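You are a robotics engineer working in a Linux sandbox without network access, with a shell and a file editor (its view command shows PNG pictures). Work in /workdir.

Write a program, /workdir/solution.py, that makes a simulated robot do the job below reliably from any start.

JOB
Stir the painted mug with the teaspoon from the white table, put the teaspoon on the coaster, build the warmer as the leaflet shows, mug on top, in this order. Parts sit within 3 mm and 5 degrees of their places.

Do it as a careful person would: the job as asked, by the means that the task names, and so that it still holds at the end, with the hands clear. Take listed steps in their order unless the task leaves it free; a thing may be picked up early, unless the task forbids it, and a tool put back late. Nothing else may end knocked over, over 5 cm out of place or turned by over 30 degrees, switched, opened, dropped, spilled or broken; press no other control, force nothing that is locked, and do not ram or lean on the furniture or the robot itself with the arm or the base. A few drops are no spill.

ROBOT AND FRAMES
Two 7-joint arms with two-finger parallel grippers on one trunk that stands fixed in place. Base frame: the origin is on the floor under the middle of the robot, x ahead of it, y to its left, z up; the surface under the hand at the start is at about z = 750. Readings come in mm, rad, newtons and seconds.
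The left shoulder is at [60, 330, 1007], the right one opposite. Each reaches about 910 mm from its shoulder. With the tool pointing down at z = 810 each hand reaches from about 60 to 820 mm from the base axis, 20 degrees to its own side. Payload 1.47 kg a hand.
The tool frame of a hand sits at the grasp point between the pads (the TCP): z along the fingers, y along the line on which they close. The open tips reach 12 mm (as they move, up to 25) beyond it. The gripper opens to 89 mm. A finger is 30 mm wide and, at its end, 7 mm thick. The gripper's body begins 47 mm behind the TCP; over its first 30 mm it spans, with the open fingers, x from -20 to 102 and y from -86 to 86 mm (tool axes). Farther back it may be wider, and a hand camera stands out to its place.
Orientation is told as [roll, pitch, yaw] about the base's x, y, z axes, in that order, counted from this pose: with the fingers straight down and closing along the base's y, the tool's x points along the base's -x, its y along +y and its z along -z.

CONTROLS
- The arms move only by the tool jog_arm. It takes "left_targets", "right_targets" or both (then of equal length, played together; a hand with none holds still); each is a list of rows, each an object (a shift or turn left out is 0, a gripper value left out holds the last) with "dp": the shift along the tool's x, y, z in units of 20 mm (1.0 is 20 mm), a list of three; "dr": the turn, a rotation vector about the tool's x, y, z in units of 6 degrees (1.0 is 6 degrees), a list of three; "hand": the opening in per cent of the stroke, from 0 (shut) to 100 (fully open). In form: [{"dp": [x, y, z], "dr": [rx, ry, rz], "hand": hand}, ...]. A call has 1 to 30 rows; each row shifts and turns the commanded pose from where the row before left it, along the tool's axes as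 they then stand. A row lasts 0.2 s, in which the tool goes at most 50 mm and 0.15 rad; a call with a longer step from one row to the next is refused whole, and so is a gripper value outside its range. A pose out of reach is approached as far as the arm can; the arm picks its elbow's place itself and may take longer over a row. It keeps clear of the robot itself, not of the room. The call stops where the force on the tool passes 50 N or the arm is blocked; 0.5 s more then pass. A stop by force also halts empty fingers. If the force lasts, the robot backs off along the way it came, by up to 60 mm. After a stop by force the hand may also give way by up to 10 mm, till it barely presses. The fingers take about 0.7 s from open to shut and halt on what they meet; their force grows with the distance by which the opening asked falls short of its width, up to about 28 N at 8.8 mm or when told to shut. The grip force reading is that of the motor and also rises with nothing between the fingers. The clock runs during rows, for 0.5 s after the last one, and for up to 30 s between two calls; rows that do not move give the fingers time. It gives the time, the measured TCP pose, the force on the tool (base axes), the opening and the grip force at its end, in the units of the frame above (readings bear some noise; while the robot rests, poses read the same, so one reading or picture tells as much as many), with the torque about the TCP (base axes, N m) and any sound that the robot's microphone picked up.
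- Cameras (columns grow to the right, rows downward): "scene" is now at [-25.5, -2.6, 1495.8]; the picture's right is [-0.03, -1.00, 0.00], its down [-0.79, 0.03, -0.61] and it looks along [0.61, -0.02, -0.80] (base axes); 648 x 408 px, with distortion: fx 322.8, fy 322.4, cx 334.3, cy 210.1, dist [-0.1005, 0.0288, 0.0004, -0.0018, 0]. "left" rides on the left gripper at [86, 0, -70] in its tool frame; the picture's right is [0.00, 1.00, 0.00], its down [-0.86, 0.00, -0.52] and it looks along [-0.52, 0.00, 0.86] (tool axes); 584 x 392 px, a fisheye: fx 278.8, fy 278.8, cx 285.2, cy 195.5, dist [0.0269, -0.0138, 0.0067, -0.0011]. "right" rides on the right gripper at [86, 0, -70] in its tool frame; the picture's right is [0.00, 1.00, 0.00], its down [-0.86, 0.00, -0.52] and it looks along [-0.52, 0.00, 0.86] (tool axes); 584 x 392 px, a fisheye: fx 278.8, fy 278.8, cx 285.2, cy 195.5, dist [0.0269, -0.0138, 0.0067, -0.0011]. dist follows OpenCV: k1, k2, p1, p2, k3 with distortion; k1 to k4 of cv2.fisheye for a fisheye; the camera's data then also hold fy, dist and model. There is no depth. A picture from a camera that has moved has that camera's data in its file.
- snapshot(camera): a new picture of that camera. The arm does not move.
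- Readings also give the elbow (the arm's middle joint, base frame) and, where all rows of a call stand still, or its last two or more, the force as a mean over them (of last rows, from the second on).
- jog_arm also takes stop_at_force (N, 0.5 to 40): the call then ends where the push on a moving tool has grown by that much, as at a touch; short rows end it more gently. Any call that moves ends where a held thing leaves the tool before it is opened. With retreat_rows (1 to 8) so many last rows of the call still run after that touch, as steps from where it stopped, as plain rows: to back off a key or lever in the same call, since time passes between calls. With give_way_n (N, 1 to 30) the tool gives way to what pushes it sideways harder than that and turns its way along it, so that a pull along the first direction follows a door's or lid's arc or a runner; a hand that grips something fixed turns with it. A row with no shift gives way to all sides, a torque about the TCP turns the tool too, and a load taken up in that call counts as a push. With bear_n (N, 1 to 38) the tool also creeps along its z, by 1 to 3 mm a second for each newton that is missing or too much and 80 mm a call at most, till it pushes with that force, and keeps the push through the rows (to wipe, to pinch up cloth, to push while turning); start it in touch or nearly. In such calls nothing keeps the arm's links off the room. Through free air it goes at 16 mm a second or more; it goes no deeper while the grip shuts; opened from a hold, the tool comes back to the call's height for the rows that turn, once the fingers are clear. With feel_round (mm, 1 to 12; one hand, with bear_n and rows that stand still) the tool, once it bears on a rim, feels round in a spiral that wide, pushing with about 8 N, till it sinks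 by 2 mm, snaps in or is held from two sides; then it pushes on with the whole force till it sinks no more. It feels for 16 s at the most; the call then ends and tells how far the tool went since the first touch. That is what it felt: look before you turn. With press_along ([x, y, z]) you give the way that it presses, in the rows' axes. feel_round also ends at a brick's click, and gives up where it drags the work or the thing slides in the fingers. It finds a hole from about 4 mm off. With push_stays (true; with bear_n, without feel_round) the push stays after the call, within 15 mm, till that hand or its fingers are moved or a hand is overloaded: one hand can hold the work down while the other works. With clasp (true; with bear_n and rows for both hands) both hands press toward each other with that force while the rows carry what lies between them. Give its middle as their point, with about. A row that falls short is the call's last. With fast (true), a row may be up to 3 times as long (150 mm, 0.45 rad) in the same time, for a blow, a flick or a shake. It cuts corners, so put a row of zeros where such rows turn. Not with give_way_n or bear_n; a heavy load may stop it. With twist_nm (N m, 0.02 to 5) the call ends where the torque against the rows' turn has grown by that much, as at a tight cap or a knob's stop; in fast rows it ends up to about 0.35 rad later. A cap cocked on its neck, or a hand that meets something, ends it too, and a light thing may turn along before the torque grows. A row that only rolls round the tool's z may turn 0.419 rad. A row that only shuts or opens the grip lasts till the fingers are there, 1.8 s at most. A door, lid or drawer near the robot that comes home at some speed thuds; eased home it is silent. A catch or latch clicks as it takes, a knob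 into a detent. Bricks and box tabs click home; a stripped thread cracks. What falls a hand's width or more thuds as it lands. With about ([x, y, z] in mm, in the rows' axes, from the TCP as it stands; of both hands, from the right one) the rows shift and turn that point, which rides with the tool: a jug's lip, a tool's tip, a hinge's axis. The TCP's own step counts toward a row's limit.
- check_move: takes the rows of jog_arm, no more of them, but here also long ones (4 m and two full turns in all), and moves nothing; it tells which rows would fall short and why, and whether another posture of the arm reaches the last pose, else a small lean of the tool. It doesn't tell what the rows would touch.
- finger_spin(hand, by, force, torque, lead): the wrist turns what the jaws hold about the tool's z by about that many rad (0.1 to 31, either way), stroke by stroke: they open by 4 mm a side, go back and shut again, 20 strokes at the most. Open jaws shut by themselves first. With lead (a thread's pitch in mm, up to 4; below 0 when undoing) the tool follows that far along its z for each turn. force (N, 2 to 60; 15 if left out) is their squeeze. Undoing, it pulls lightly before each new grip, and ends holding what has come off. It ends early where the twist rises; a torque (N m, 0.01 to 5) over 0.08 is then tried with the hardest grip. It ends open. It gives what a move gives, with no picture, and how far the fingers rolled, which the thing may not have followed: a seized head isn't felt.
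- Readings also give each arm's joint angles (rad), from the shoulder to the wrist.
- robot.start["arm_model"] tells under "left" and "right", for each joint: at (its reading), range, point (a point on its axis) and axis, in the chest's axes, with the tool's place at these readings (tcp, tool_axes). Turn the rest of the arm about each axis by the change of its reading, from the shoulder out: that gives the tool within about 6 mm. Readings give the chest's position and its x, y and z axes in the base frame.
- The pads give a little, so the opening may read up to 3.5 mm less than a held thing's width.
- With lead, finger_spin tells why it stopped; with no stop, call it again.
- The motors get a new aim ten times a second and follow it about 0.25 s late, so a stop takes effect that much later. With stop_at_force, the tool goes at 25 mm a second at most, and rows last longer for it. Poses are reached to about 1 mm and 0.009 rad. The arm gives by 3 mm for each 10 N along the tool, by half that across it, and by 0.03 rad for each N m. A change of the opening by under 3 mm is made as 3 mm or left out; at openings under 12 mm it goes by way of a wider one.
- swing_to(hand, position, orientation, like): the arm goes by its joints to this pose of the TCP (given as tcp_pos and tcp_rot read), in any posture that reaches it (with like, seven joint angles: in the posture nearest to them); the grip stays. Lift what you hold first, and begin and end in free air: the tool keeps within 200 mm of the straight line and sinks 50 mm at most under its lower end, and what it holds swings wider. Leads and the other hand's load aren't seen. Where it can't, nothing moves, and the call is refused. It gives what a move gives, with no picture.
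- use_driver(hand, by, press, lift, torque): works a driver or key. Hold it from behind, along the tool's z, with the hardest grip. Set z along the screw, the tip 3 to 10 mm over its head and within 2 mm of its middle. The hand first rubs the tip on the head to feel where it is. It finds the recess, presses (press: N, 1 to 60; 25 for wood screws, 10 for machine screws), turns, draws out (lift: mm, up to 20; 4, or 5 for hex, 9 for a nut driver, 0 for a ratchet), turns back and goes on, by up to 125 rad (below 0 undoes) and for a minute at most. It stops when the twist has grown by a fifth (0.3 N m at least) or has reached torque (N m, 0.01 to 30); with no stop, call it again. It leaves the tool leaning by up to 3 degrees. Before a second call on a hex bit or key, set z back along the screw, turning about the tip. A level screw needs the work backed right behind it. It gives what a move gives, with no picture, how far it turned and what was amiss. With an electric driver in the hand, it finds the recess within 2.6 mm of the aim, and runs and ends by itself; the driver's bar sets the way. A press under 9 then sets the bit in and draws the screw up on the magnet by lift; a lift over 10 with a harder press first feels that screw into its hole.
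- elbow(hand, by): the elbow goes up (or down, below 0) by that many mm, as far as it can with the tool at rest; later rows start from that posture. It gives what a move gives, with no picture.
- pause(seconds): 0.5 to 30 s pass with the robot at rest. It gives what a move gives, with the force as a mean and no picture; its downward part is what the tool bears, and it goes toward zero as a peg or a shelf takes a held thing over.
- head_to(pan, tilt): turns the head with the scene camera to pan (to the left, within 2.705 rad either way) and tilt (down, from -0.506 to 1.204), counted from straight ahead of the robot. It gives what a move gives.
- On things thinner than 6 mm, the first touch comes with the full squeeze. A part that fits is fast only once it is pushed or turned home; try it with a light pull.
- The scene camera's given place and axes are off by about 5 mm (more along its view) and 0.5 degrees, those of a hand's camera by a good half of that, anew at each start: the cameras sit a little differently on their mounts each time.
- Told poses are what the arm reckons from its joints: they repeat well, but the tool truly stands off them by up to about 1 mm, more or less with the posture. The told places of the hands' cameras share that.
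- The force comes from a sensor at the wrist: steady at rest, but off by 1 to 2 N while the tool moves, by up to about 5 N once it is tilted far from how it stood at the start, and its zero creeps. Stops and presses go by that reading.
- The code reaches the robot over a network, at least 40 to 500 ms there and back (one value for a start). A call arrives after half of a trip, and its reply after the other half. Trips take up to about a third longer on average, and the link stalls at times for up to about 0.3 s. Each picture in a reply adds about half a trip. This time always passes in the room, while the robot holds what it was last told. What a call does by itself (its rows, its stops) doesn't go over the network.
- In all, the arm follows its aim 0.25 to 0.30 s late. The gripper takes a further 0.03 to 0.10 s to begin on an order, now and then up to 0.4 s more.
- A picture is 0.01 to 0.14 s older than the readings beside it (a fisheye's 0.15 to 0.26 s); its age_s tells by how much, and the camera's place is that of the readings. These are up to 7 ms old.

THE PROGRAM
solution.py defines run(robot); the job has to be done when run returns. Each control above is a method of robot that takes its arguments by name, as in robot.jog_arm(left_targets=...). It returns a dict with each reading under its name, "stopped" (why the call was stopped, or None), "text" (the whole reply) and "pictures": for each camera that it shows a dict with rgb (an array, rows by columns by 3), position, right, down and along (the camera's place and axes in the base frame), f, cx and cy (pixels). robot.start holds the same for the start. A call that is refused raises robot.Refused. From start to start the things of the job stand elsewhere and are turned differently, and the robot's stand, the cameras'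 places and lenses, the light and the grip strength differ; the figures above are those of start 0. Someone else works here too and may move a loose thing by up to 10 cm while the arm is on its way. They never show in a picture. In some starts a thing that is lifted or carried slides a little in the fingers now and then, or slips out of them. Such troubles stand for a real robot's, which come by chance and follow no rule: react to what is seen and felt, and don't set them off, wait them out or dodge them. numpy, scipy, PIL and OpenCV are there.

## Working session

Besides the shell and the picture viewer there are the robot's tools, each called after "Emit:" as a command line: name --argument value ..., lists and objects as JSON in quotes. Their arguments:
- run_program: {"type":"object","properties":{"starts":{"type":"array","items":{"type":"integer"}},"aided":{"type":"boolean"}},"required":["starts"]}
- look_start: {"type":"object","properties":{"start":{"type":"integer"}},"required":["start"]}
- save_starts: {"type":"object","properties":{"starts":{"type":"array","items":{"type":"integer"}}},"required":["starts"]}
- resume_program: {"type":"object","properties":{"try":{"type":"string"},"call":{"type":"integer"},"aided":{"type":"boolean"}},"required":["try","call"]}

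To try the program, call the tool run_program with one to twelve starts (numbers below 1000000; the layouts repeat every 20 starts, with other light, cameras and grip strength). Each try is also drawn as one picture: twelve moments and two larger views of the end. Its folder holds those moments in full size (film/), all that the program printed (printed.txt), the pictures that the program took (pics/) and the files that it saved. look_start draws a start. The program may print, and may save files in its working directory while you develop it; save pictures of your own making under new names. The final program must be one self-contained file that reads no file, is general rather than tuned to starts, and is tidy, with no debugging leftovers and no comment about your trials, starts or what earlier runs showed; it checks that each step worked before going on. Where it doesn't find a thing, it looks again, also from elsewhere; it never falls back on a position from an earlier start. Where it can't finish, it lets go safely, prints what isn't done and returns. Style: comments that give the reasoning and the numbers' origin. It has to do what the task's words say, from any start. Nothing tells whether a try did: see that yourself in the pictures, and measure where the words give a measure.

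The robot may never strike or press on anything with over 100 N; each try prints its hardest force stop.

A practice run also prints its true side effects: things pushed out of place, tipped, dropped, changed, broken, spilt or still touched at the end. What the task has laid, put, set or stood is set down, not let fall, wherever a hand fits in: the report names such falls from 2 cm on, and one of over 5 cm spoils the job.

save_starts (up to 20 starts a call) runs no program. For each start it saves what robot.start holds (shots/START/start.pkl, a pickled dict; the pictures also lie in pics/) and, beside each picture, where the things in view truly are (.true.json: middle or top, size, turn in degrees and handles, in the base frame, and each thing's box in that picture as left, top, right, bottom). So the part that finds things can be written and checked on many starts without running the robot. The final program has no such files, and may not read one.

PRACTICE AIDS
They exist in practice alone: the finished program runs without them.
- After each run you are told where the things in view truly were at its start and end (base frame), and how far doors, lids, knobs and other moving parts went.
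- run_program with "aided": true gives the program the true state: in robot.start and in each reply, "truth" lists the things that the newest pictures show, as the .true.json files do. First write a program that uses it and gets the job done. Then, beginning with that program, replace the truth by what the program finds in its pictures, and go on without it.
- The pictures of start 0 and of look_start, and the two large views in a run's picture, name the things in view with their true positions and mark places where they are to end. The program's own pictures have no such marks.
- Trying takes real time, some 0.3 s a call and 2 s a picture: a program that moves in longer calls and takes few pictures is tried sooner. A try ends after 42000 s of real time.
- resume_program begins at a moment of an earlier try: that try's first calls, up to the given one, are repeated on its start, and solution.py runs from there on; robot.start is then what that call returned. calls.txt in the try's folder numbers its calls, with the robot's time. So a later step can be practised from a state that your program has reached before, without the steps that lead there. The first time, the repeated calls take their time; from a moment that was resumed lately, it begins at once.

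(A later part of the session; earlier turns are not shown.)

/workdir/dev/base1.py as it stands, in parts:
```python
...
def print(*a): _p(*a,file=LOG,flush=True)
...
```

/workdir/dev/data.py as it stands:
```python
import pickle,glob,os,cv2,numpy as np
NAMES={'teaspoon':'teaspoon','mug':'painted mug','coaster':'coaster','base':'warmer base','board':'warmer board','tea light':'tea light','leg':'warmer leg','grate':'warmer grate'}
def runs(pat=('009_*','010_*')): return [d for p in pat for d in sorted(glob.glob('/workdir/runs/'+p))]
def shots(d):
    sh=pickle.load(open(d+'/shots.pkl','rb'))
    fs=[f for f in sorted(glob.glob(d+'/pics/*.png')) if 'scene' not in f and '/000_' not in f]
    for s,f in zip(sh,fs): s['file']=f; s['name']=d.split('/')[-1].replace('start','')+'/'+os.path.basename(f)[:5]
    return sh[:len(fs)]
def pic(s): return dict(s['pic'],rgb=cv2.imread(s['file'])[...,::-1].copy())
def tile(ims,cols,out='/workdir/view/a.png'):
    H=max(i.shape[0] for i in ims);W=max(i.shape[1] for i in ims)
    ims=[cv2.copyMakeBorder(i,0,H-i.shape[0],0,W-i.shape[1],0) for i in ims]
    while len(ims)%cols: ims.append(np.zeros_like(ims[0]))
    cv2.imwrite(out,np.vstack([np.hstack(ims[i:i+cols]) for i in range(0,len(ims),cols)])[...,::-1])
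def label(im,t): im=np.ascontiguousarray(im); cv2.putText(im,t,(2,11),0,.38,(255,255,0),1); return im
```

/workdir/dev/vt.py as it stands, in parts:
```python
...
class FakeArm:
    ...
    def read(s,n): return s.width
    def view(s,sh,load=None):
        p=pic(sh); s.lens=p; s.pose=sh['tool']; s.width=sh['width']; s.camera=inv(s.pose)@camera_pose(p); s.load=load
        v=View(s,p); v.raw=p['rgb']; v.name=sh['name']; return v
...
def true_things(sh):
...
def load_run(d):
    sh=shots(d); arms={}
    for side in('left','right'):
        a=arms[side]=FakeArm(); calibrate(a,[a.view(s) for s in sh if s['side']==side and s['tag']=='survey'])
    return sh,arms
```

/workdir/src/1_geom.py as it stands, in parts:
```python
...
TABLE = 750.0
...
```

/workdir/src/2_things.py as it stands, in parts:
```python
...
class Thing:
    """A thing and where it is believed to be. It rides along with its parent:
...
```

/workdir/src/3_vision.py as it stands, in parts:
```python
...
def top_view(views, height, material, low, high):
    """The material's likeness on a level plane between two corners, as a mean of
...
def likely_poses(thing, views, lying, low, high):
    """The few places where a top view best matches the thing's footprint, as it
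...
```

```bash
cd /workdir && cat src/3_vision.py; cat dev/vt.py
```

```text
# -------------------------------------------------------------------- seeing

class Sight:
    """What a hand's camera can see with the tool at some pose."""

    def __init__(self, arm, tool):
        self.arm, self.tool, self.lens = arm, tool, arm.lens
        self.told = tool @ arm.camera
        self.opening = float(arm.read('width'))
        self.screens = [Thing('hand', tool, solids=fingers(self.opening) + knuckles(self.opening))]
        self.load = arm.load
        if arm.load is not None:
            self.screens.append(Thing(arm.load.kind, tool @ arm.load.local))

    @property
    def pose(self):
        return self.told @ self.arm.mount_error

    def project(self, points):
        """Pixels (column, row) of points, by OpenCV's fisheye model."""
        own, lens = carry(inv(self.pose), points), self.lens
        off_axis = np.hypot(own[..., 0], own[..., 1]) + 1e-9
        theta = np.minimum(np.arctan2(off_axis, own[..., 2]), 1.5)
        radius = theta * np.polyval([*lens['dist'][::-1], 1], theta ** 2)
        return own[..., :2] * (radius / off_axis)[..., None] * (lens['f'], lens['fy']) + (lens['cx'], lens['cy'])

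    def sees(self, points, things=(), owner=None):
        """Which points are in the picture (it is black from 61 degrees off the
        axis on), and not behind the hand, its load or the things."""
        eye, pixels = self.pose[:3, 3], self.project(points)
        seen = ((pixels > 3) & (pixels + 4 < self.lens['rgb'].shape[1::-1])).all(1)
        seen &= angle(points - eye, self.pose[:3, 2]) < 59
        screens = self.screens[:1] if owner is self.load else self.screens
        for thing in screens + [thing for thing in things if thing not in (owner, self.load)]:
            seen &= ~thing.hides(points, eye, 1.0)
        return seen

    def edges(self, thing, things=()):
        """The visible points of a thing's edges, with their ways out, their colour
        weights (0 for either contrast), and the share of all points they make."""
        eye = carry(inv(thing.pose), self.pose[:3, 3])
        parts = [edge(eye) for edge, _ in thing.edges]
        own, out = (np.vstack(column) for column in zip(*parts))
        weights = np.repeat([contrast or (0, 0, 0) for _, contrast in thing.edges], [len(p) for p, _ in parts], axis=0)
        points = carry(thing.pose, own)
        seen = self.sees(points, things, thing)
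        return points[seen], out[seen] @ thing.pose[:3, :3].T, weights[seen], seen.mean()


class View(Sight):
    """A picture. Its colours are told as parts of the white table's colour, which
    takes out the light and the camera's colour cast."""

    def __init__(self, arm, picture):
        super().__init__(arm, arm.pose)
        self.told = camera_pose(picture)
        rgb = cv2.GaussianBlur(picture['rgb'].astype(np.float32), (0, 0), 0.7)
        few = rgb[::4, ::4].reshape(-1, 3)
        low, high = np.percentile(few[:, 1], [55, 85])      # the table fills most of a picture
        self.rgb = rgb / np.median(few[(few[:, 1] >= low) & (few[:, 1] <= high)], axis=0)

    def colours(self, pixels):
        return cv2.remap(self.rgb, pixels.astype(np.float32), None, cv2.INTER_CUBIC, borderMode=cv2.BORDER_REPLICATE)

    def evidence(self, thing, things, offsets):
        """For each visible edge point: its place, its way out in pixels per mm, and
        how strong an edge of the right kind lies at each offset along that way."""
        points, out, weights, _ = self.edges(thing, things)
        if not len(points):
            return points, out, np.zeros((0, len(offsets)))
        size = norm(points - self.pose[:3, 3], axis=1)[:, None] / self.lens['f']
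        colours = self.colours(self.project(points[:, None] + offsets[:, None] * (size * out)[:, None]))
        light = ndimage.maximum_filter1d(colours.mean(2, keepdims=True), 15, axis=1)
        slope = np.gradient(colours, offsets, axis=1) / (light + 0.2)
        strength = np.where(weights.any(1)[:, None], -dot(slope, weights[:, None]), abs(slope.mean(2)))
        return points, out / size, np.maximum(strength, 0) / FAINT_EDGE


FAINT_EDGE = 0.02       # change of brightness per pixel; about twice what grain makes


def camera_pose(picture):
    axes = np.transpose([picture['right'], picture['down'], picture['along']])
    return frame(picture['position'], Rotation.from_matrix(axes).as_matrix())


def fit(thing, views, things, spread, pivot=None):
    """Move a thing until its edges lie on those in the pictures.

    `spread` tells how far off it may be along and about the axes of `pivot` (by
    default its own frame). Returns how well the edges are borne out, 0 to 1."""
    start, spread = thing.pose, np.array(spread, float)
    pivot = start if pivot is None else pivot
    moved = np.zeros(6)     # in units of the spread
    for first in (True, False, False):
        offsets = np.arange(-40, 40.1, 1.0) if first else np.arange(-6, 6.1, 0.5)
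        points, out, strength = map(np.vstack, zip(*(view.evidence(thing, things, offsets) for view in views)))
        if len(points) < 12:
            return 0.0
        out = out @ pivot[:3, :3]
        lever = np.hstack([out, np.radians(np.cross(carry(inv(pivot), points), out))]) * spread
        step = np.zeros(6)
        if first:
            # Many moves are tried at once, lest the nearest edge is taken for the right one.
            trials = np.random.default_rng(0).normal(size=(1500, 6)) * np.linspace(0, 1.6, 1500)[:, None]
            near = ndimage.gaussian_filter1d(ndimage.maximum_filter1d(strength / (1 + strength), 3), 1)
            at = np.clip(np.rint(trials @ lever.T + 40).astype(int), 0, 80)
            step = trials[np.argmax(near[np.arange(len(near)), at].mean(1) - 0.003 * dot(trials, trials))]
        for blur in np.linspace(2.5 if first else 1.5, 1, 8):
            now = lever @ step
            pull = strength ** 3 * np.exp(-0.5 * ((offsets - now[:, None]) / blur) ** 2) + 1e-12
            miss = pull @ offsets / pull.sum(1) - now
            trust = pull.max(1) / (1 + pull.max(1)) / (1 + (miss / blur) ** 4)
            weighted = 0.2 * lever.T * trust    # neighbouring points err alike
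            step = step + np.linalg.solve(weighted @ lever + np.eye(6), weighted @ miss - moved - step)
        moved += step
        change = moved * spread
        thing.pose = pivot @ frame(change[:3]) @ turn(change[3:], 1) @ inv(pivot) @ start
    return trust.mean()


def ramp(value, low, high):
    return np.clip((value - low) / (high - low), 0, 1)


def warmth(rgb):
    return np.log((rgb[..., 0] + 0.03) / (rgb[..., 2] + 0.03))


# How much each pixel looks like a material, 0 to 1. Against the table, wood and
# cork have a warmth of about 0.7, wax of 0.12 and the mug's rim of -0.7.

def wood(rgb):
    return ramp(warmth(rgb), 0.15, 0.4)


def wax(rgb):
    return ramp(warmth(rgb), 0.02, 0.1) * ramp(warmth(rgb), 0.35, 0.22) * ramp(rgb[..., 1], 0.5, 0.65)


def blue(rgb):
    return ramp(warmth(rgb), -0.05, -0.35)


def dark(rgb):
    return ramp(rgb[..., 0], 0.7, 0.5) * (1 - wood(rgb) / 2)


def black(rgb):
    return ramp(rgb[..., 0], 0.5, 0.3) * (1 - wood(rgb))


def steel(rgb):
    """Polished steel mirrors the room, so it is lighter or darker than what it lies on."""
    grey = np.clip(120 * rgb[..., 1], 0, 255).astype(np.uint8)
    ground = cv2.medianBlur(grey, 41).astype(np.float32) + 1
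    return ramp(abs(grey / ground - 1), 0.04, 0.2)


# For the search: the height and material that stand out, the turns that give
# different outlines, and the turns that only the edge fit can tell apart.
LOOKS = {
    'base': (14, wood, range(0, 90, 6), [0]),
    'coaster': (4, wood, [0], [0]),
    'board': (10, dark, range(0, 180, 5), [0, 180]),
    'grate': (10, black, range(0, 90, 6), [0, 90]),
    'mug': (102, blue, [0], range(0, 360, 15)),
    'tea light': (25, wax, [0], [0]),
    'teaspoon': (7, steel, range(0, 360, 4), [0]),
    'leg': (6, steel, range(0, 180, 8), [0, 180]),
}
CELL = 2.0


def top_view(views, height, material, low, high):
    """The material's likeness on a level plane between two corners, as a mean of
    all views that see a spot; near views count most."""
    counts = np.ceil(np.subtract(high, low) / (5 * CELL)).astype(int)
    spots = np.append(low, height) + 5 * CELL * (np.mgrid[:counts[0], :counts[1], :1].T[0].swapaxes(0, 1) + (0.4, 0.4, 0))

    def finer(grid):
        return cv2.resize(grid.astype(np.float32), None, fx=5, fy=5)

    total, weights = 0.0, 1e-4
    for view in views:
        seen = finer(view.sees(spots.reshape(-1, 3)).reshape(counts)) > 0.99
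        weight = seen * finer((300 / norm(spots - view.pose[:3, 3], axis=2)) ** 4)
        total += weight * cv2.remap(material(view.rgb), finer(view.project(spots)), None, cv2.INTER_LINEAR)
        weights += weight
    return total / weights


def likely_poses(thing, views, lying, low, high):
    """The few places where a top view best matches the thing's footprint, as it
    is when it lies in the pose `lying`: a list of (match, pose)."""
    height, material, turns, _ = LOOKS[thing.kind]
    top = top_view(views, TABLE + height, material, low, high)
    size = int((norm(carry(lying, thing.skin)[:, :2], axis=1).max() + 12) / CELL)
    spots = CELL * np.moveaxis(np.mgrid[-size:size + 1, -size:size + 1, :1], 0, -1)[:, :, 0]
    matches = []
    for degrees in turns:
        if thing.kind == 'mug':
            outside = abs(norm(spots, axis=2) - 39.5) - 1.5     # only its rim is blue
        else:
            outside = Thing(thing.kind, turn(Z, degrees) @ lying).distance(spots + 2.5 * Z)
        inside, round_it = outside < 0, (outside > 3) & (outside < 10)
        matches.append(cv2.filter2D(top, -1, inside / inside.sum() - round_it / round_it.sum()))
    best, which = np.max(matches, axis=0), np.argmax(matches, axis=0)
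    peaks = np.argwhere((best == ndimage.maximum_filter(best, 21)) & (best > max(0.2, 0.7 * best.max())))
    return [(best[i, j], shift(low[0] + CELL * i, low[1] + CELL * j, TABLE) @ turn(Z, turns[which[i, j]]) @ lying)
            for i, j in sorted(peaks, key=lambda peak: -best[tuple(peak)])[:3]]
# offline vision test helpers
import sys,time; sys.path.insert(0,'/workdir/dev')
from data import *
for _f in('1_geom','2_things','3_vision'): exec(compile(open(f'/workdir/src/{_f}.py').read(),_f,'exec'))
np.set_printoptions(precision=2,suppress=True,linewidth=200)
class FakeArm:
    def __init__(s): s.mount_error=np.eye(4); s.load=None
    def read(s,n): return s.width
    def view(s,sh,load=None):
        p=pic(sh); s.lens=p; s.pose=sh['tool']; s.width=sh['width']; s.camera=inv(s.pose)@camera_pose(p); s.load=load
        v=View(s,p); v.raw=p['rgb']; v.name=sh['name']; return v
def true_pose(kind,t):
    c=np.array(t['centre']);yaw=t['yaw']+(90 if kind in('grate','board') else 0)
    return frame(c-Z*t['size'][2]/2)@turn(Z,yaw)@shift(-18.5 if kind=='mug' else 0)
def true_things(sh):
    out=[]
    for k,n in NAMES.items():
        for t in sh['truth']:
            if t['name']==n: th=Thing(k,true_pose(k,t)); th.tilt=t['tilt']; th.centre=np.array(t['centre']); out.append(th)
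    load=None
    if sh['load']:
        load=Thing(sh['load'][0],sh['load'][1].copy()); P=sh['tool']@load.local
        c=[t for t in out if t.kind==load.kind]
        if c: out.remove(min(c,key=lambda t:norm(t.place-P[:3,3])))
    return out,load
def draw(v,things,others=(),size=360,zoom=None,text=''):
    U=[v.project(v.edges(t,others)[0]) for t in things]; u=np.vstack(U)
    if len(u)==0: u=np.array([[100,100.],[400,300]])
    c=(u.min(0)+u.max(0))/2; z=zoom or size/(np.ptp(u,axis=0).max()*1.15+16)
    M=np.array([[z,0,size/2-z*c[0]],[0,z,size/2-z*c[1]]]); im=cv2.warpAffine(np.clip(v.rgb**.8*200,0,255).astype(np.uint8),M,(size,size),flags=cv2.INTER_CUBIC)
    for p in u@M[:,:2].T+M[:,2]: cv2.circle(im,tuple(np.rint(p*16).astype(int)),10,(0,255,0),-1,cv2.LINE_AA,4)
    return label(im,v.name+' '+text)
def vec(P): return np.r_[P[:3,3],Rotation.from_matrix(P[:3,:3]).as_rotvec(degrees=True)]
def calibrate(a,vs):
    """mount error from the open fingers"""
    f=Thing('hand',vs[0].tool.copy(),solids=fingers(89)); f.edges=[(finger_edges(vs[0].opening),DARK)]
    import copy
    same=[]
    for v in vs:
        c=copy.copy(v); c.told=vs[0].told; c.screens=[]; c.load=None; same.append(c)
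    sc=fit(f,same,[],(2,2,4,0,0,.2),same[0].pose)
    a.mount_error=inv(vs[0].told)@vs[0].tool@inv(f.pose)@same[0].pose
    return sc,f,same
def load_run(d):
    sh=shots(d); arms={}
    for side in('left','right'):
        a=arms[side]=FakeArm(); calibrate(a,[a.view(s) for s in sh if s['side']==side and s['tag']=='survey'])
    return sh,arms
```

```bash
cd /workdir && cat src/4_arm.py src/5_plan.py
```

```text
# ---------------------------------------------------------------------- arms

STROKE = 89.0
CAMERA_AT = np.array([86.0, 0.0, -70.0])
CAMERA_ALONG = np.array([-0.516, 0.0, 0.856])
FINGERS_DOWN = np.diag([-1.0, 1.0, -1.0])   # the tool's axes at roll = pitch = yaw = 0


def tip_reach(opening):
    """How far the tips stand beyond the TCP (felt against the table)."""
    return np.interp(opening, [0, 25, 40, 60, 81, 89], [25, 25.2, 24.4, 21.7, 15.5, 12.7])


def finger_points(opening):
    half, tip = opening / 2, tip_reach(opening)
    one = np.vstack([shell((-15, 15), (half, half + 7), (tip - 15, tip), 10),
                     shell((-16, 16), (half, half + 14), (tip - 50, tip - 15), 16)])
    return np.vstack([one, one * (1, -1, 1)])


def body_points(opening):
    """The rest of the hand, as measured in the other hand's pictures."""
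    knuckle = np.linspace((0, opening / 2 + 18, tip_reach(opening) - 48),
                          (0, 53 + 0.36 * opening, -38 - 0.36 * opening), 4)
    return np.vstack([knuckle, knuckle * (1, -1, 1),
                      shell((-21, 21), (-50, 50), (-62, -47), 15),
                      shell((-34, 34), (-50, 50), (-150, -85), 25),
                      shell((-56, -56), (-25, 25), (-118, -72), 25),      # the box on its back
                      shell((78, 108), (-13, 13), (-92, -62), 30),        # the camera
                      shell((-36, 36), (-36, 36), (-280, -180), 36)])


def over(value, easy, limit):
    """A cost that is 0 up to `easy`, 1 at `limit`, and prohibitive past it."""
    part = np.maximum((value - easy) / (limit - easy), 0)
    return part ** 2 + PROHIBITIVE * (part > 1) * part


PROHIBITIVE = 100.0


class Arm:
    """One arm. Rows count from the commanded pose, so that is kept here."""

    def __init__(self, robot, side):
        self.robot, self.side = robot, side
        self.reply = robot.start
        self.command = self.pose
        self.opening = STROKE
        self.load = None
        self.mount = Thing('camera', np.eye(4))     # the camera's error on its mount
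        self.out = 1 if side == 'left' else -1
        self.shoulder = np.array([60.0, 330.0 * self.out, 1007.0])
        # Far enough to the side for the other arm to have the whole table.
        self.rest = shift(330, 640 * self.out, 1080) @ aim(20 * self.out, 0)

    def read(self, name):
        return np.array(self.reply[f'{self.side}_{name}'], float)

    @property
    def pose(self):
        axes = Rotation.from_euler('xyz', self.read('tcp_rot')).as_matrix() @ FINGERS_DOWN
        return frame(self.read('tcp_pos'), axes)

    def posture(self, poses):
        """The wrist's place and a cost for each pose, with the elbow up.

        From arm_model: upper arm 297.7, forearm 351.2 with its axis 12.7 deg
        below that line; the wrist is 247 behind the TCP and 76 off the tool's
        axis. Costly are a stretched or folded arm, the last joint's stop (175
        deg) and a straight wrist, near which joints 5 and 7 wind up."""
        along = poses[:, :3, 2]
        flange = poses[:, :3, 3] - 247 * along - self.shoulder
        forearm = unit(flange * (1, 1, 0))
        for _ in range(6):
            outward = unit(forearm - dot(forearm, along)[:, None] * along)
            wrist = flange - 76 * outward
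            span = norm(wrist, axis=1)
            level = unit(wrist * (1, 1, 0))
            bend = np.arccos(np.clip((span ** 2 + 351.2 ** 2 - 297.7 ** 2) / (2 * 351.2 * span), -1, 1))
            slope = (np.arcsin(wrist[:, 2] / span) - bend - np.radians(12.7))[:, None]
            forearm = np.cos(slope) * level + np.sin(slope) * Z
        joint5 = angle(np.cross(forearm, along), np.cross(Z, level))
        joint6 = angle(forearm, along)
        joint7 = angle(outward, poses[:, :3, 0])
        cost = (3 * over(span, 570, 640) + 3 * over(-span, -330, -240) + 3 * over(joint5, 70, 125)
                + 3 * over(-joint6, -35, -15) + over(joint6, 135, 160) + 3 * over(joint7, 135, 167)
                + 3 * over(-wrist[:, 0], -200, -110))
        return wrist + self.shoulder, cost

    def rows(self, poses):
        rows, last = [], self.command
        for pose in poses:
            step = inv(last) @ pose
            rows.append({'dp': (step[:3, 3] / 20).tolist(),
                         'dr': (Rotation.from_matrix(step[:3, :3]).as_rotvec(degrees=True) / 6).tolist()})
            last = pose
        return rows

    def can_follow(self, poses):
        every = max(3, len(poses) // 25 + 1)
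        rows = self.rows(poses[::-every][::-1])
        return 'fall short' not in self.robot.check_move(**{f'{self.side}_targets': rows})['text']

    def follow(self, poses, opening=None, touch=None):
        """Go through the poses; with `touch`, only until the force has grown by
        that much. Tells whether it ended at such a touch."""
        options = {} if touch is None else {'stop_at_force': touch}
        for first in range(0, len(poses), 30):
            part = poses[first:first + 30]
            rows = self.rows(part)
            if opening is not None and first == 0:
                rows[0]['hand'] = 100 * opening / STROKE
                self.opening = opening
            self.reply = self.robot.jog_arm(**{f'{self.side}_targets': rows}, **options)
            if self.reply['stopped']:
                # The command now lies on the way, as far along as the tool got.
                way = [p for a, b in zip([self.command] + part, part) for p in [a] + line(a, b, 0.2, 0.2)]
                now = self.pose
                self.command = way[np.argmin(norm((np.array(way) - now) * (50, 50, 50, 1), axis=(1, 2)))]
                if gap(self.command, now)[0] > 3:
                    self.command = now
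                self.check_load()
                if touch is None:
                    raise Trouble(f'the {self.side} arm was stopped')
                return True
            self.command = part[-1]
            distance, turned = gap(self.command, self.pose)
            if distance > 5 or turned > 3:
                self.command = self.pose
                raise Trouble(f'the {self.side} arm fell short')
            self.check_load()
        return False

    def move(self, pose, step=40.0, opening=None, touch=None, wait=0):
        return self.follow(line(self.command, pose, step) + [pose] * wait, opening, touch)

    def rise(self, height, **how):
        return self.move(raised(self.command, height), **how)

    def set_opening(self, opening):
        self.follow([self.command], opening)

    def swing(self, pose):
        """Go by the joints, into the elbow-up posture that `posture` reckons with."""
        towards = -self.out * np.radians(bearing(pose[:3, 3] - self.shoulder))
        angles = Rotation.from_matrix(pose[:3, :3] @ FINGERS_DOWN).as_euler('xyz')
        try:
            self.reply = self.robot.swing_to(hand=self.side, position=pose[:3, 3].tolist(),
                                             orientation=angles.tolist(), like=[towards, 0, 0, 1.9, 0, 1.2, 0])
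        except self.robot.Refused as refusal:
            raise Trouble(f'the {self.side} arm finds no way') from refusal
        self.command = pose if gap(pose, self.pose)[0] < 3 else self.pose
        self.check_load()

    def check_load(self):
        """Shut jaws that have closed further have lost what they held."""
        if self.load is not None and self.read('width') < GRIPS[self.load.kind].least:
            thing, self.load = self.load, None
            thing.ride_on(None)
            raise Trouble(f'the {thing.kind} slipped out of the fingers')

    def look(self):
        return View(self.robot.snapshot(camera=self.side)['pictures'][self.side], self)


# ------------------------------------------------------------------ planning

class Grip:
    """How a kind of thing is held: the opening to come with, the opening to ask
    for, and the range in which the opening reads if the thing is held."""

    def __init__(self, wide, shut, least, most):
        self.wide, self.shut, self.least, self.most = wide, shut, least, most


GRIPS = {
    'teaspoon': Grip(28, 0, 1.0, 13),
    'tea light': Grip(52, 31, 34, 41),      # half the full squeeze, for its thin cup
    'leg': Grip(25, 0, 9, 15),
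    'grate': Grip(18, 0, 1.2, 6),
    'mug': Grip(STROKE, 0, 72, 85),
}
HEADINGS = range(0, 360, 15)


def pinch(x, y, floor, heading, tilt, width):
    """A grip on something low: the tips' lowest corner stays at `floor`, and the
    part of the pads that reaches deepest comes over (x, y)."""
    tip = tip_reach(width)
    tool = aim(heading, tilt)
    pad = carry(tool, (-np.clip(tilt / 2.5, -11, 11), 0, tip - 3))
    lowest = carry(tool, [(-15, 0, tip), (15, 0, tip)])[:, 2].min()
    return shift(x - pad[0], y - pad[1], floor - lowest) @ tool


def grips_for(thing):
    """Ways to hold a thing: (the tool's pose in the thing's frame, a cost).
    Leaning the hand adds up to 150 mm of reach, but upright is preferred."""
    leans = [(tilt, (tilt / 40) ** 2) for tilt in (0, 12, 24, 36, 48)]
    if thing.kind == 'teaspoon':
        # By the handle's edges. Its end lies too flat for the pads, which stop short
        # of the tips; from 38 mm behind the middle on it is 5 to 9 mm off the table.
        return [(pinch(-23 - min(tilt, 24) / 4, 0, 0.5, heading, tilt * way, 8), cost)
                for heading, way in ((0, 1), (180, -1)) for tilt, cost in leans]
    if thing.kind == 'tea light':
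        # By its upper half, as the pocket swallows all but 2 mm of it.
        return [(pinch(0, 0, 7, heading, tilt, 38), cost) for heading in HEADINGS for tilt, cost in leans]
    if thing.kind == 'grate':
        return [(pinch(0, y, PLATE + 1.5, heading, tilt, 3), cost)
                for y in (53.5, -53.5) for heading in (0, 180) for tilt, cost in leans]
    if thing.kind == 'mug':
        # Across the body, above the drink's weight, and clear of the handle.
        return [(shift(z=MUG_RIM - 22) @ aim(heading, tilt), cost + abs(wrap(heading)) / 180)
                for heading in HEADINGS if abs(abs(wrap(heading)) - 90) >= 45 for tilt, cost in leans[:4]]
    return [(shift(z=47) @ aim(heading, tilt) @ shift(z=-8), cost) for heading in HEADINGS for tilt, cost in leans]


class Room:
    """What the hands have to keep clear of, and the moves that do so."""

    def __init__(self, things):
        self.things = things
        self.ground = np.array([(x, y) for x in (-100, 300) for y in (-780, 780)], float)
        self.fence = None

    def claim(self, thing):
        """Widen the work area, which spans from the robot to the job's things."""
        hull = ConvexHull(np.vstack([self.ground, carry(thing.pose, thing.skin())[:, :2]]))
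        self.ground, self.fence = hull.points[hull.vertices], hull.equations

    def surroundings(self, poses, points):
        """Clearance from what stands round the work area. The jars and the leaflet
        (265 high, leaning back) are taken as one steep bank all round it."""
        spots = carry(poses, points)
        outside = (spots[..., :2] @ self.fence[:, :2].T + self.fence[:, 2]).max(-1)
        height = spots[..., 2] - TABLE
        return np.maximum(12 + height / 4 - outside, height - 275).min(-1)

    def clearance(self, poses, points, skip=()):
        spots = carry(poses, points)
        nearest = np.full(spots.shape[:-1], 200.0)
        for thing in self.things:
            if thing.local is not None and thing not in skip and not isinstance(thing.parent, Arm):
                nearest = np.minimum(nearest, thing.distance(spots))
        return nearest.min(-1)

    def cost(self, arm, poses, opening, skip):
        """How awkward it is to come down to each pose from above."""
        wrists, cost = arm.posture(poses)
        cost = np.maximum(cost, arm.posture(raised(poses, 90))[1])
        able = cost < PROHIBITIVE
        if able.any():
            poses, body = poses[able], body_points(opening)
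            joints = np.array([frame(wrist) for wrist in wrists[able]])
            bulk = np.minimum.reduce([self.clearance(poses, body, skip), self.surroundings(poses, body),
                                      self.clearance(joints, [(0, 0, 0)]) - 60,
                                      carry(poses, body)[..., 2].min(1) - TABLE])
            fingers = self.clearance(poses, finger_points(opening), skip)
            cost[able] += 6 * over(-bulk, -28, -3) + 6 * over(-fingers, -10, -0.5)
        return cost

    def goal_costs(self, arm, thing, grips, goal):
        """The cost of each grip (rows) with each of the goal's poses (columns)."""
        poses, extra = goal.poses()
        tools = (poses[None] @ grips[:, None]).reshape(-1, 4, 4)
        _, first, same = np.unique(tools.reshape(-1, 16).round(2) + 0.0, axis=0,
                                   return_index=True, return_inverse=True)
        cost = self.cost(arm, tools[first], GRIPS[thing.kind].wide, [thing] + goal.near_hand)[same.ravel()]
        room = self.clearance(poses, thing.skin(), [thing] + goal.near_load)
        return cost.reshape(len(grips), -1) + extra + np.clip(1 - room / 25, 0, 2) ** 2

    def plan(self, arms, thing, goals):
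        """The best (cost, arm, grip) to take a thing and bring it to all goals."""
        grips, liking = map(np.array, zip(*grips_for(thing)))
        plans = []
        for arm in arms:
            cost = liking + self.cost(arm, thing.pose @ grips, GRIPS[thing.kind].wide, [thing])
            for goal in goals:
                cost += self.goal_costs(arm, thing, grips, goal).min(1)
            plans.append((cost.min(), arm, grips[cost.argmin()]))
        return min(plans, key=lambda plan: plan[0])

    def travel(self, arm, end):
        """Rise just as far as needed, cross over and come down to `end`."""
        start = arm.command
        full = arm.load is not None and arm.load.kind == 'mug'
        step, spin = (12, 4) if full else (40, 7.5) if arm.load is None else (25, 7)
        points = np.vstack([finger_points(arm.read('width')), body_points(arm.read('width'))])
        if arm.load is not None:
            points = np.vstack([points, carry(arm.load.local, arm.load.skin())])

        def at_least(pose, height):
            return raised(pose, max(0, height - carry(pose, points)[:, 2].min()))

        def crossing(via, long_ways, height):
            stops = [at_least(pose, height) for pose in [start] + via + [end]]
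            return [stops[0]] + [pose for a, b, long_way in zip(stops, stops[1:], long_ways)
                                 for pose in line(a, b, step, spin, long_way)]

        # Either way round, straight or by way of an easy pose in front of the shoulder.
        outward = unit((start[:3, 3] + end[:3, 3] - 2 * arm.shoulder) * (1, 1, 0))
        middle = frame(arm.shoulder * (1, 1, 0) + 540 * outward + Z * max(start[2, 3], end[2, 3]))
        easy = middle @ (turn(Z, bearing(outward) - heading_of(start)) @ frame(axes=start[:3, :3]) if full
                         else aim(bearing(outward), 0))
        routes = []
        for via, long_ways in [([], [False]), ([], [True])] + [
                ([easy], ways) for ways in itertools.product([False, True], repeat=2)]:
            for height in np.arange(TABLE + 25, TABLE + 300, 15):
                across = crossing(via, long_ways, height)
                if (self.clearance(np.array(across), points).min() > 18
                        and self.surroundings(np.array(across), points).min() > 0):
                    break
            way = line(start, across[0], step) + across[1:] + line(across[-1], end, step)
            routes.append((arm.posture(np.array(way))[1].max() + len(way) / 30, way))
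            if routes[-1][0] < 3:
                break
        for _, way in sorted(routes, key=lambda route: route[0])[:3]:
            if arm.can_follow(way):
                arm.follow(way + [end])
                return
        if full:
            raise Trouble('no level way for the mug')
        # swing_to may sink by 50 mm and swings wide, so it is done high up.
        arm.move(at_least(start, TABLE + 260), step)
        arm.swing(at_least(end, TABLE + 260))
        arm.move(end, step, wait=1)


class Goal:
    """Where a thing may be brought: poses in the frame of a support. The hand
    and its load are meant to come near the things named for them."""

    def __init__(self, support, seats, near_hand=(), near_load=(), extra=0.0):
        self.support, self.seats, self.extra = support, np.array(seats), np.array(extra)
        self.near_hand, self.near_load = list(near_hand), list(near_hand) + list(near_load) + [support]

    def poses(self):
        return self.support.pose @ self.seats, self.extra
```

```bash
cd /workdir && cat dev/job_aided.py; cat /tmp/s1.py; cat dev/data.py
```

```text
import pickle, json, traceback, time
T0=time.time()
np.set_printoptions(precision=1,suppress=True,linewidth=200)
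LOG=open('log.txt','w')
def log(*a): print(*a,file=LOG,flush=True)
NAMES={'teaspoon':'teaspoon','mug':'painted mug','coaster':'coaster','base':'warmer base','board':'warmer board','tea light':'tea light','leg':'warmer leg','grate':'warmer grate'}
SHOTS=[]
TAG=['']
class View:
    def __init__(s,pic,arm): pass
def _look(self):
    r=self.robot.snapshot(camera=self.side); v=View(None,self); v.truth=r['truth']
    pic={k:x for k,x in r['pictures'][self.side].items() if k!='rgb'}
    SHOTS.append(dict(side=self.side,tool=self.pose,width=float(self.read('width')),truth=r['truth'],tag=TAG[0],pic=pic,load=self.load and (self.load.kind,self.load.local.copy())))
    return v
Arm.look=_look
_follow=Arm.follow
def follow(self,poses,opening=None,touch=None):
    try: return _follow(self,poses,opening,touch)
    finally:
        extra=[l.split('; the commanded')[0][:160] for l in self.reply['text'].split('\n') if not l.startswith(('left','right','chest','head','time_s'))]
        log('   .',round(time.time()-T0),self.reply['time_s'],self.side[0],len(poses),self.pose[:3,3],'F',self.read('contact_force'),'T',self.read('torque').tolist(),'w',self.read('width'),'j',np.degrees(self.read('joint angles'))[3:].round(),*extra)
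Arm.follow=follow
def true_pose(kind,t):
    c=np.array(t['centre']);yaw=t['yaw']+(90 if kind in('grate','board') else 0)
    return frame(c-Z*t['size'][2]/2)@turn(Z,yaw)@shift(-18.5 if kind=='mug' else 0)
class Job:
    def __init__(s,robot):
        s.robot=robot; s.arms=[Arm(robot,'left'),Arm(robot,'right')]
        s.spoon,s.mug,s.coaster,s.base,s.board,s.light,s.grate=T=[Thing(k) for k in('teaspoon','mug','coaster','base','board','tea light','grate')]
        s.legs=[Thing('leg',shift(x,y,BOARD_TOP),s.board) for x,y in RACK_HOLES]
        s.room=Room(T+s.legs); s.T=T
        s.update(robot.start['truth'])
    def update(s,truth):
        for th in s.T:
            for t in truth:
                if t['name']==NAMES[th.kind] and th.parent is None:
                    P=true_pose(th.kind,t)
                    if th is s.light and t['tilt']>5 and s.board.local is not None:
                        q=carry(inv(s.board.pose),t['centre']); d=np.array([-1,0,0.]) if -q[0]-105>-q[1]-60 else np.array([0,-1,0.])
                        P=frame(t['centre'])@turn(np.cross(Z,s.board.pose[:3,:3]@d),t['tilt'])@shift(z=-11)
                    if th.local is not None and gap(P,th.pose)[0]>5: log('MOVED',th.kind,th.place,t['centre'],t['yaw'],t['tilt'],'tag',TAG[0])
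                    th.pose=P; s.room.claim(th)
        if s.board.local is None and s.grate.local is not None: s.board.pose=s.grate.pose@shift(-45,0,-16)
    def look(s,arm,tag):
        TAG[0]=tag; v=arm.look(); s.update(v.truth)
        if arm.load is not None:
            th=arm.load; c=[t for t in v.truth if t['name']==NAMES[th.kind]]
            if c:
                mid=carry(th.pose,(18.5 if th.kind=='mug' else 0,0,c[0]['size'][2]/2))
                t=min(c,key=lambda t:norm(t['centre']-mid)); d=t['centre']-mid
                log('SLID' if norm(d)>2.5 else 'held',tag,th.kind,'world',d,'tool',arm.pose[:3,:3].T@d,'tilt',t['tilt'],round(angle(th.pose[:3,2],Z)),'yaw',t['yaw'],round(bearing(th.pose[:3,0])))
                if norm(d)>1.5: th.pose=frame(d)@th.pose
        return v
    def use(s,arm):
        for o in s.arms:
            if o is not arm and gap(o.command,o.rest)[0]>5: s.room.travel(o,o.rest)
    def view_pose(s,point,h,t,d):
        A=aim(h,t); return frame(np.array(point)-carry(A,CAMERA_AT+d*CAMERA_ALONG))@A
    def aside(s,arm,pose,thing):
        d=pose[:3,:3]@(-0.28,0,0.96); c=carry(pose,CAMERA_AT); t=thing.place+Z*SOLIDS[thing.kind][0][4]/2
        off=t-(c+d*(t[2]-c[2])/d[2])
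        for k in(1,.7,.4,0):
            P=frame(off*k)@pose
            pts=np.vstack([finger_points(arm.opening),body_points(arm.opening)]+([carry(arm.load.local,arm.load.skin())] if arm.load else []))
            if arm.posture(P[None])[1][0]<8 and s.room.surroundings(P,pts)>5 and s.room.clearance(np.array(line(pose,P,10)),pts).min()>10: break
        return P
    def survey(s):
        for arm in s.arms:
            s.room.travel(arm,arm.rest)
        s.robot.snapshot(camera='scene')
        for arm in s.arms:
            s.use(arm)
            for p,h,t in (((450,330*arm.out,1080),-25*arm.out,40),((450,0,1080),-20*arm.out,40),((600,150*arm.out,1020),-80*arm.out,25)):
                s.room.travel(arm,shift(*p)@aim(h,t)); s.look(arm,'survey')
    def pick(s,thing,goals):
        for _ in range(4):
            cost,arm,grip=s.room.plan(s.arms,thing,goals); was=thing.pose.copy(); G=was@grip
            log('PLAN',thing.kind,round(cost,1),arm.side,round(heading_of(G)),round(90-angle(G[:3,0],Z)))
            if cost>PROHIBITIVE: raise Trouble('no plan')
            s.use(arm)
            if arm.opening<STROKE: arm.set_opening(STROKE)
            hover=raised(G,70)
            while s.room.clearance(hover[None],np.vstack([finger_points(89),body_points(89)]))[0]<20: hover=raised(hover,10)
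            s.room.travel(arm,s.aside(arm,hover,thing)); s.look(arm,'hover '+thing.kind)
            if gap(was,thing.pose)[0]>5: continue
            g=GRIPS[thing.kind]; G=thing.pose@grip
            arm.move(hover,opening=g.wide)
            arm.move(raised(G,45 if thing.kind in('mug','leg') else 22),wait=1); s.look(arm,'near '+thing.kind)
            if gap(was,thing.pose)[0]>5: arm.move(hover); continue
            break
        if thing.kind=='teaspoon':
            arm.move(raised(G,4),step=5,touch=3); arm.move(raised(G,-5),step=1,touch=3); arm.rise(0.3)
        elif arm.move(G,step=5,touch=4): log('BUMP')
        arm.set_opening(g.shut)
        thing.ride_on(arm); arm.load=thing; arm.check_load(); s.look(arm,'gripped')
        arm.rise(25,step=5,wait=1); s.look(arm,'lifted')
        return arm
    def best(s,arm,goal):
        th=arm.load; c=s.room.goal_costs(arm,th,inv(th.local)[None],goal)[0]
        G=goal.support.pose@goal.seats[c.argmin()]@inv(th.local)
        log('GOAL',th.kind,round(c.min(),1),round(heading_of(G)),round(90-angle(G[:3,0],Z)))
        return goal.seats[c.argmin()]
    def bring(s,arm,goal,height):
        for _ in range(3):
            seat=s.best(arm,goal); was=goal.support.pose.copy()
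            P=raised(was@seat@inv(arm.load.local),height)
            s.room.travel(arm,P if goal.support is s.mug else s.aside(arm,P,goal.support)); s.look(arm,'over'); arm.move(P,step=15)
            if gap(was,goal.support.pose)[0]<5: break
        return lambda h:raised(goal.support.pose@seat@inv(arm.load.local),h),seat
    def put(s,thing,goal,depth,stop,force):
        arm=s.pick(thing,[goal]); s.seat(arm,goal,depth,stop,force)
    def seat(s,arm,goal,depth,stop,force):
        thing=arm.load
        at,seat=s.bring(arm,goal,depth+40)
        for e in ((0,0),(1,0),(-1,0),(0,1),(0,-1),(1,1),(-1,-1),(1,-1),(-1,1)):
            arm.move(shift(*e)@at(depth+5),step=8,wait=1); s.look(arm,'close')
            arm.move(shift(*e)@at(stop),step=1.5,touch=force); left=thing.place[2]-(goal.support.pose@seat)[2,3]
            log('SEAT',thing.kind,e,round(left,1))
            if left<max(stop,0)+3: break
            arm.rise(5)
        arm.load=None; thing.ride_on(goal.support); thing.local=seat
        arm.set_opening(GRIPS[thing.kind].wide); arm.rise(45,step=10); arm.rise(35,opening=STROKE,wait=2); s.look(arm,'placed '+thing.kind)
    def attempt(s,f,*a):
        try: f(*a); return True
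        except Trouble as e:
            log('TROUBLE',e); print('TROUBLE',e)
            arm=max(s.arms,key=lambda a:gap(a.command,a.rest)[0])
            s.robot.pause(seconds=1.5)
            if arm.load is not None: raise
            arm.rise(70,opening=STROKE,wait=2); v=s.look(arm,'dropped')
            log([(t['name'],t['centre'],t['yaw'],t['tilt']) for t in v.truth if t['name'] in NAMES.values()])
    def do_spoon(s):
        leans=[(h,l) for h in HEADINGS for l in(0,10)]
        stir=Goal(s.mug,[shift(z=MUG_FLOOR+50)@turn(Z,h)@turn(Y,90-l)@frame(-BOWL) for h,l in leans])
        lay=Goal(s.coaster,[turn(Z,h)@shift(-6,0,COASTER_TOP) for h in HEADINGS],[s.coaster])
        arm=s.pick(s.spoon,[stir,lay])
        at,_=s.bring(arm,stir,100)
        arm.follow([shift(18*np.cos(a),18*np.sin(a))@at(100) for a in np.arange(30)*np.pi/3])
        arm.move(at(100),step=15,wait=2); s.look(arm,'stirred')
        s.seat(arm,lay,0,-3,1.5)
    def run(s):
        s.survey()
        s.attempt(s.do_spoon)
        s.attempt(s.put,s.light,Goal(s.base,[shift(z=BASE_FLOOR)@turn(Z,h) for h in HEADINGS],[s.base]),14,8.5,4)
        side=s.room.plan(s.arms,s.legs[0],[Goal(s.base,[shift(z=BASE_FLOOR)@turn(Z,h) for h in HEADINGS],[],[s.light])])[1]
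        ok=True
        for leg,(x,y) in zip(sorted(s.legs,key=lambda l:norm(l.place-side.shoulder)),sorted(SOCKETS,key=lambda k:-norm(carry(s.base.pose,(*k,0))-side.shoulder))):
            ok=s.attempt(s.put,leg,Goal(s.base,[shift(x,y,BASE_FLOOR)@turn(Z,h) for h in HEADINGS]),14,-3,8) and ok
        if ok and s.attempt(s.put,s.grate,Goal(s.base,[shift(z=BASE_FLOOR+LEG_SHOULDER)@turn(Z,h) for h in(0,90,180,270)],[],s.legs),8,-3,4):
            s.attempt(s.put,s.mug,Goal(s.grate,[shift(z=PLATE)@turn(Z,h) for h in(0,180)],[],s.legs),0,-3,4)
def run(robot):
    try: Job(robot).run(); log('DONE')
    except Trouble as e:
        log('TROUBLE',e); print('TROUBLE',e)
        for c in('left','right','scene'): log([(t['name'],t['centre'],t['tilt']) for t in robot.snapshot(camera=c)['truth'] if t['name'] in NAMES.values()])
    finally: pickle.dump(SHOTS,open('shots.pkl','wb'))
exec(open('/workdir/dev/vt.py').read())
import collections
kinds=sys.argv[1:]; R=collections.defaultdict(list); tm=collections.Counter()
for d in runs():
    sh,arms=load_run(d); S=[s for s in sh if s['tag']=='survey']; vs=[arms[s['side']].view(s) for s in S]
    TT={t.kind:t for s in S for t in true_things(s)[0]}
    for k in kinds:
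        t0=time.time(); th=Thing(k); C=likely_poses(th,vs,np.eye(4),(200,-700),(900,560)); out=[]
        for m,P in C:
            for a in LOOKS[k][3]:
                th.pose=P@turn(Z,a)@shift(z={'grate':16,'tea light':5}.get(k,0))
                sc=fit(th,vs,[t for t in TT.values() if t.kind=='mug'!=k],(3,3,4,12,12,0) if k=='tea light' else (3,3,1,0,0,5),th.pose@shift(z=21) if k=='tea light' else None)
                e=norm((carry(th.pose,(0,0,11))-TT[k].centre) if k=='tea light' else th.place-TT[k].place); dy=bearing(th.pose[:3,0])-bearing(TT[k].pose[:3,0]); n={'base':4,'grate':2}.get(k,1); dy=wrap(dy*n)/n
                if k=='coaster': dy=0
                if k=='tea light': dy=angle(th.pose[:3,2],Z)-TT[k].tilt
                out.append((e<6 and abs(dy)<8,m,sc,e,dy))
        g=max([o for o in out if o[0]] or [(0,0,0,99,99)],key=lambda o:o[2]); b=max([o for o in out if not o[0]] or [(0,0,0,0,0)],key=lambda o:o[2])
        R[k].append([*g[1:],*b[1:3]]); tm[k]+=time.time()-t0
        if g[2]<b[2]+.03: print(d[-11:],k,np.array(g[1:]),np.array(b[1:]))
for k in kinds: r=np.array(R[k]); print(k,'%.1fs'%(tm[k]/len(r)),'min match/score',r[:,:2].min(0),'max err',abs(r[:,2:4]).max(0),'worst false',r[:,4:].max(0),'margin',(r[:,1]-r[:,5]).min().round(2))
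import pickle,glob,os,cv2,numpy as np
NAMES={'teaspoon':'teaspoon','mug':'painted mug','coaster':'coaster','base':'warmer base','board':'warmer board','tea light':'tea light','leg':'warmer leg','grate':'warmer grate'}
def runs(pat=('009_*','010_*')): return [d for p in pat for d in sorted(glob.glob('/workdir/runs/'+p))]
def shots(d):
    sh=pickle.load(open(d+'/shots.pkl','rb'))
    fs=[f for f in sorted(glob.glob(d+'/pics/*.png')) if 'scene' not in f and '/000_' not in f]
    for s,f in zip(sh,fs): s['file']=f; s['name']=d.split('/')[-1].replace('start','')+'/'+os.path.basename(f)[:5]
    return sh[:len(fs)]
def pic(s): return dict(s['pic'],rgb=cv2.imread(s['file'])[...,::-1].copy())
def tile(ims,cols,out='/workdir/view/a.png'):
    H=max(i.shape[0] for i in ims);W=max(i.shape[1] for i in ims)
    ims=[cv2.copyMakeBorder(i,0,H-i.shape[0],0,W-i.shape[1],0) for i in ims]
    while len(ims)%cols: ims.append(np.zeros_like(ims[0]))
    cv2.imwrite(out,np.vstack([np.hstack(ims[i:i+cols]) for i in range(0,len(ims),cols)])[...,::-1])
def label(im,t): im=np.ascontiguousarray(im); cv2.putText(im,t,(2,11),0,.38,(255,255,0),1); return im
```

```bash
cd /workdir && cat dev/mont.py dev/log.sh; ls runs/010_start10 runs/010_start10/pics | head -30; python3 - <<'E'
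import sys; sys.path.insert(0,'dev')
from data import *
sh=shots('runs/010_start10')
ims=[label(pic(s)['rgb'],s['name']) for s in sh if s['tag']=='survey']
tile(ims,3)
E
```

```text
import cv2,numpy as np,sys
# usage: mont.py out cols scale rot files...
out,cols,sc,rot=sys.argv[1],int(sys.argv[2]),float(sys.argv[3]),int(sys.argv[4])
ims=[]
for f in sys.argv[5:]:
    crop=None
    if ':' in f: f,c=f.split(':'); crop=list(map(int,c.split(',')))
    im=cv2.imread(f)
    if crop: im=im[crop[1]:crop[3],crop[0]:crop[2]]
    if rot: im=im[::-1,::-1]
    im=cv2.resize(im,None,fx=sc,fy=sc,interpolation=cv2.INTER_CUBIC if sc>1 else cv2.INTER_AREA)
    cv2.putText(im,f.split('/')[-1][:-4],(3,14),0,.5,(0,255,255),1)
    ims.append(im)
H=max(i.shape[0] for i in ims);W=max(i.shape[1] for i in ims)
ims=[cv2.copyMakeBorder(i,0,H-i.shape[0],0,W-i.shape[1],0) for i in ims]
while len(ims)%cols: ims.append(np.zeros_like(ims[0]))
cv2.imwrite(out,np.vstack([np.hstack(ims[i:i+cols]) for i in range(0,len(ims),cols)]))
#!/bin/bash
d=${1:-$(ls -d /workdir/runs/* | tail -1)}; [ -d "$d" ] || d=$(ls -d /workdir/runs/$1_*)
sed 's/  */ /g; s/\[ /[/g; s/ \]/]/g' $(find $d -name log.txt)
runs/010_start10:
calls.txt
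film
film.png
log.txt
pics
printed.txt
shots.pkl
solution.py

runs/010_start10/pics:
000_left.json
000_left.png
000_right.json
000_right.png
000_scene.json
000_scene.png
007_scene.json
007_scene.png
010_left.json
010_left.png
014_left.json
014_left.png
018_left.json
018_left.png
024_right.json
024_right.png
028_right.json
028_right.png
032_right.json
```

View /workdir/view/a.png

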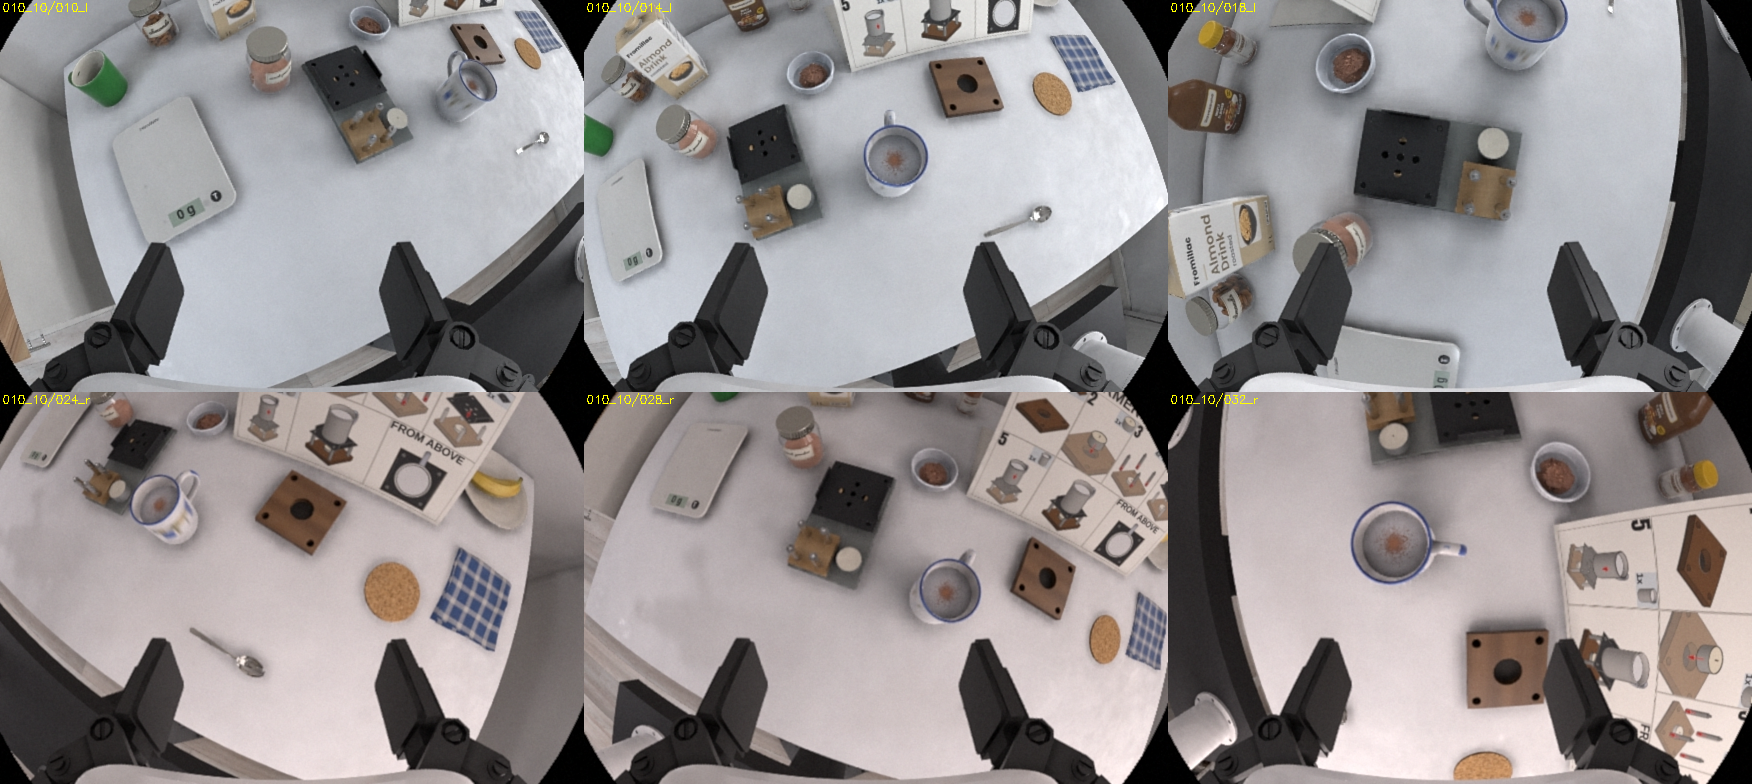

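```bash
cd /workdir && cat > /tmp/s2.py <<'E'
exec(open('/workdir/dev/vt.py').read())
ims=[]
for d,k in (('runs/010_start10','board'),('runs/010_start9','teaspoon'),('runs/010_start10','teaspoon'),('runs/010_start12','teaspoon')):
    sh,arms=load_run(d); S=[s for s in sh if s['tag']=='survey']; vs=[arms[s['side']].view(s) for s in S]
    TT={t.kind:t for s in S for t in true_things(s)[0]}
    top=top_view(vs,TABLE+LOOKS[k][0],LOOKS[k][1],(200,-700),(900,560))
    im=np.repeat((top*255).astype(np.uint8)[...,None],3,2)
    for m,P in likely_poses(Thing(k),vs,np.eye(4),(200,-700),(900,560)):
        print(d,k,m,P[:3,3],TT[k].place); cv2.circle(im,(int((P[1,3]+700)/2),int((P[0,3]-200)/2)),8,(255,0,0),1)
    P=TT[k].pose; cv2.circle(im,(int((P[1,3]+700)/2),int((P[0,3]-200)/2)),12,(0,255,0),1)
    ims.append(im[::-1,::-1])
tile(ims,2)
E
python3 /tmp/s2.py
```

```text
runs/010_start10 board 0.61835605 [898. 558. 750.] [630. 105. 750.]
runs/010_start10 board 0.5872272 [ 200. -170.  750.] [630. 105. 750.]
runs/010_start10 board 0.58292127 [ 200. -492.  750.] [630. 105. 750.]
runs/010_start9 teaspoon 0.6549792 [200. 302. 750.] [ 403. -201.  750.]
runs/010_start9 teaspoon 0.607564 [200. 206. 750.] [ 403. -201.  750.]
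runs/010_start9 teaspoon 0.5976649 [ 200. -196.  750.] [ 403. -201.  750.]
runs/010_start10 teaspoon 0.6738598 [ 402. -254.  750.] [ 401. -254.  750.]
runs/010_start10 teaspoon 0.5728301 [244. 468. 750.] [ 401. -254.  750.]
runs/010_start10 teaspoon 0.5647446 [246. 352. 750.] [ 401. -254.  750.]
runs/010_start12 teaspoon 0.6263593 [466. 116. 750.] [463. 116. 750.]
runs/010_start12 teaspoon 0.5186459 [ 202. -370.  750.] [463. 116. 750.]
runs/010_start12 teaspoon 0.5184454 [ 202. -414.  750.] [463. 116. 750.]
```

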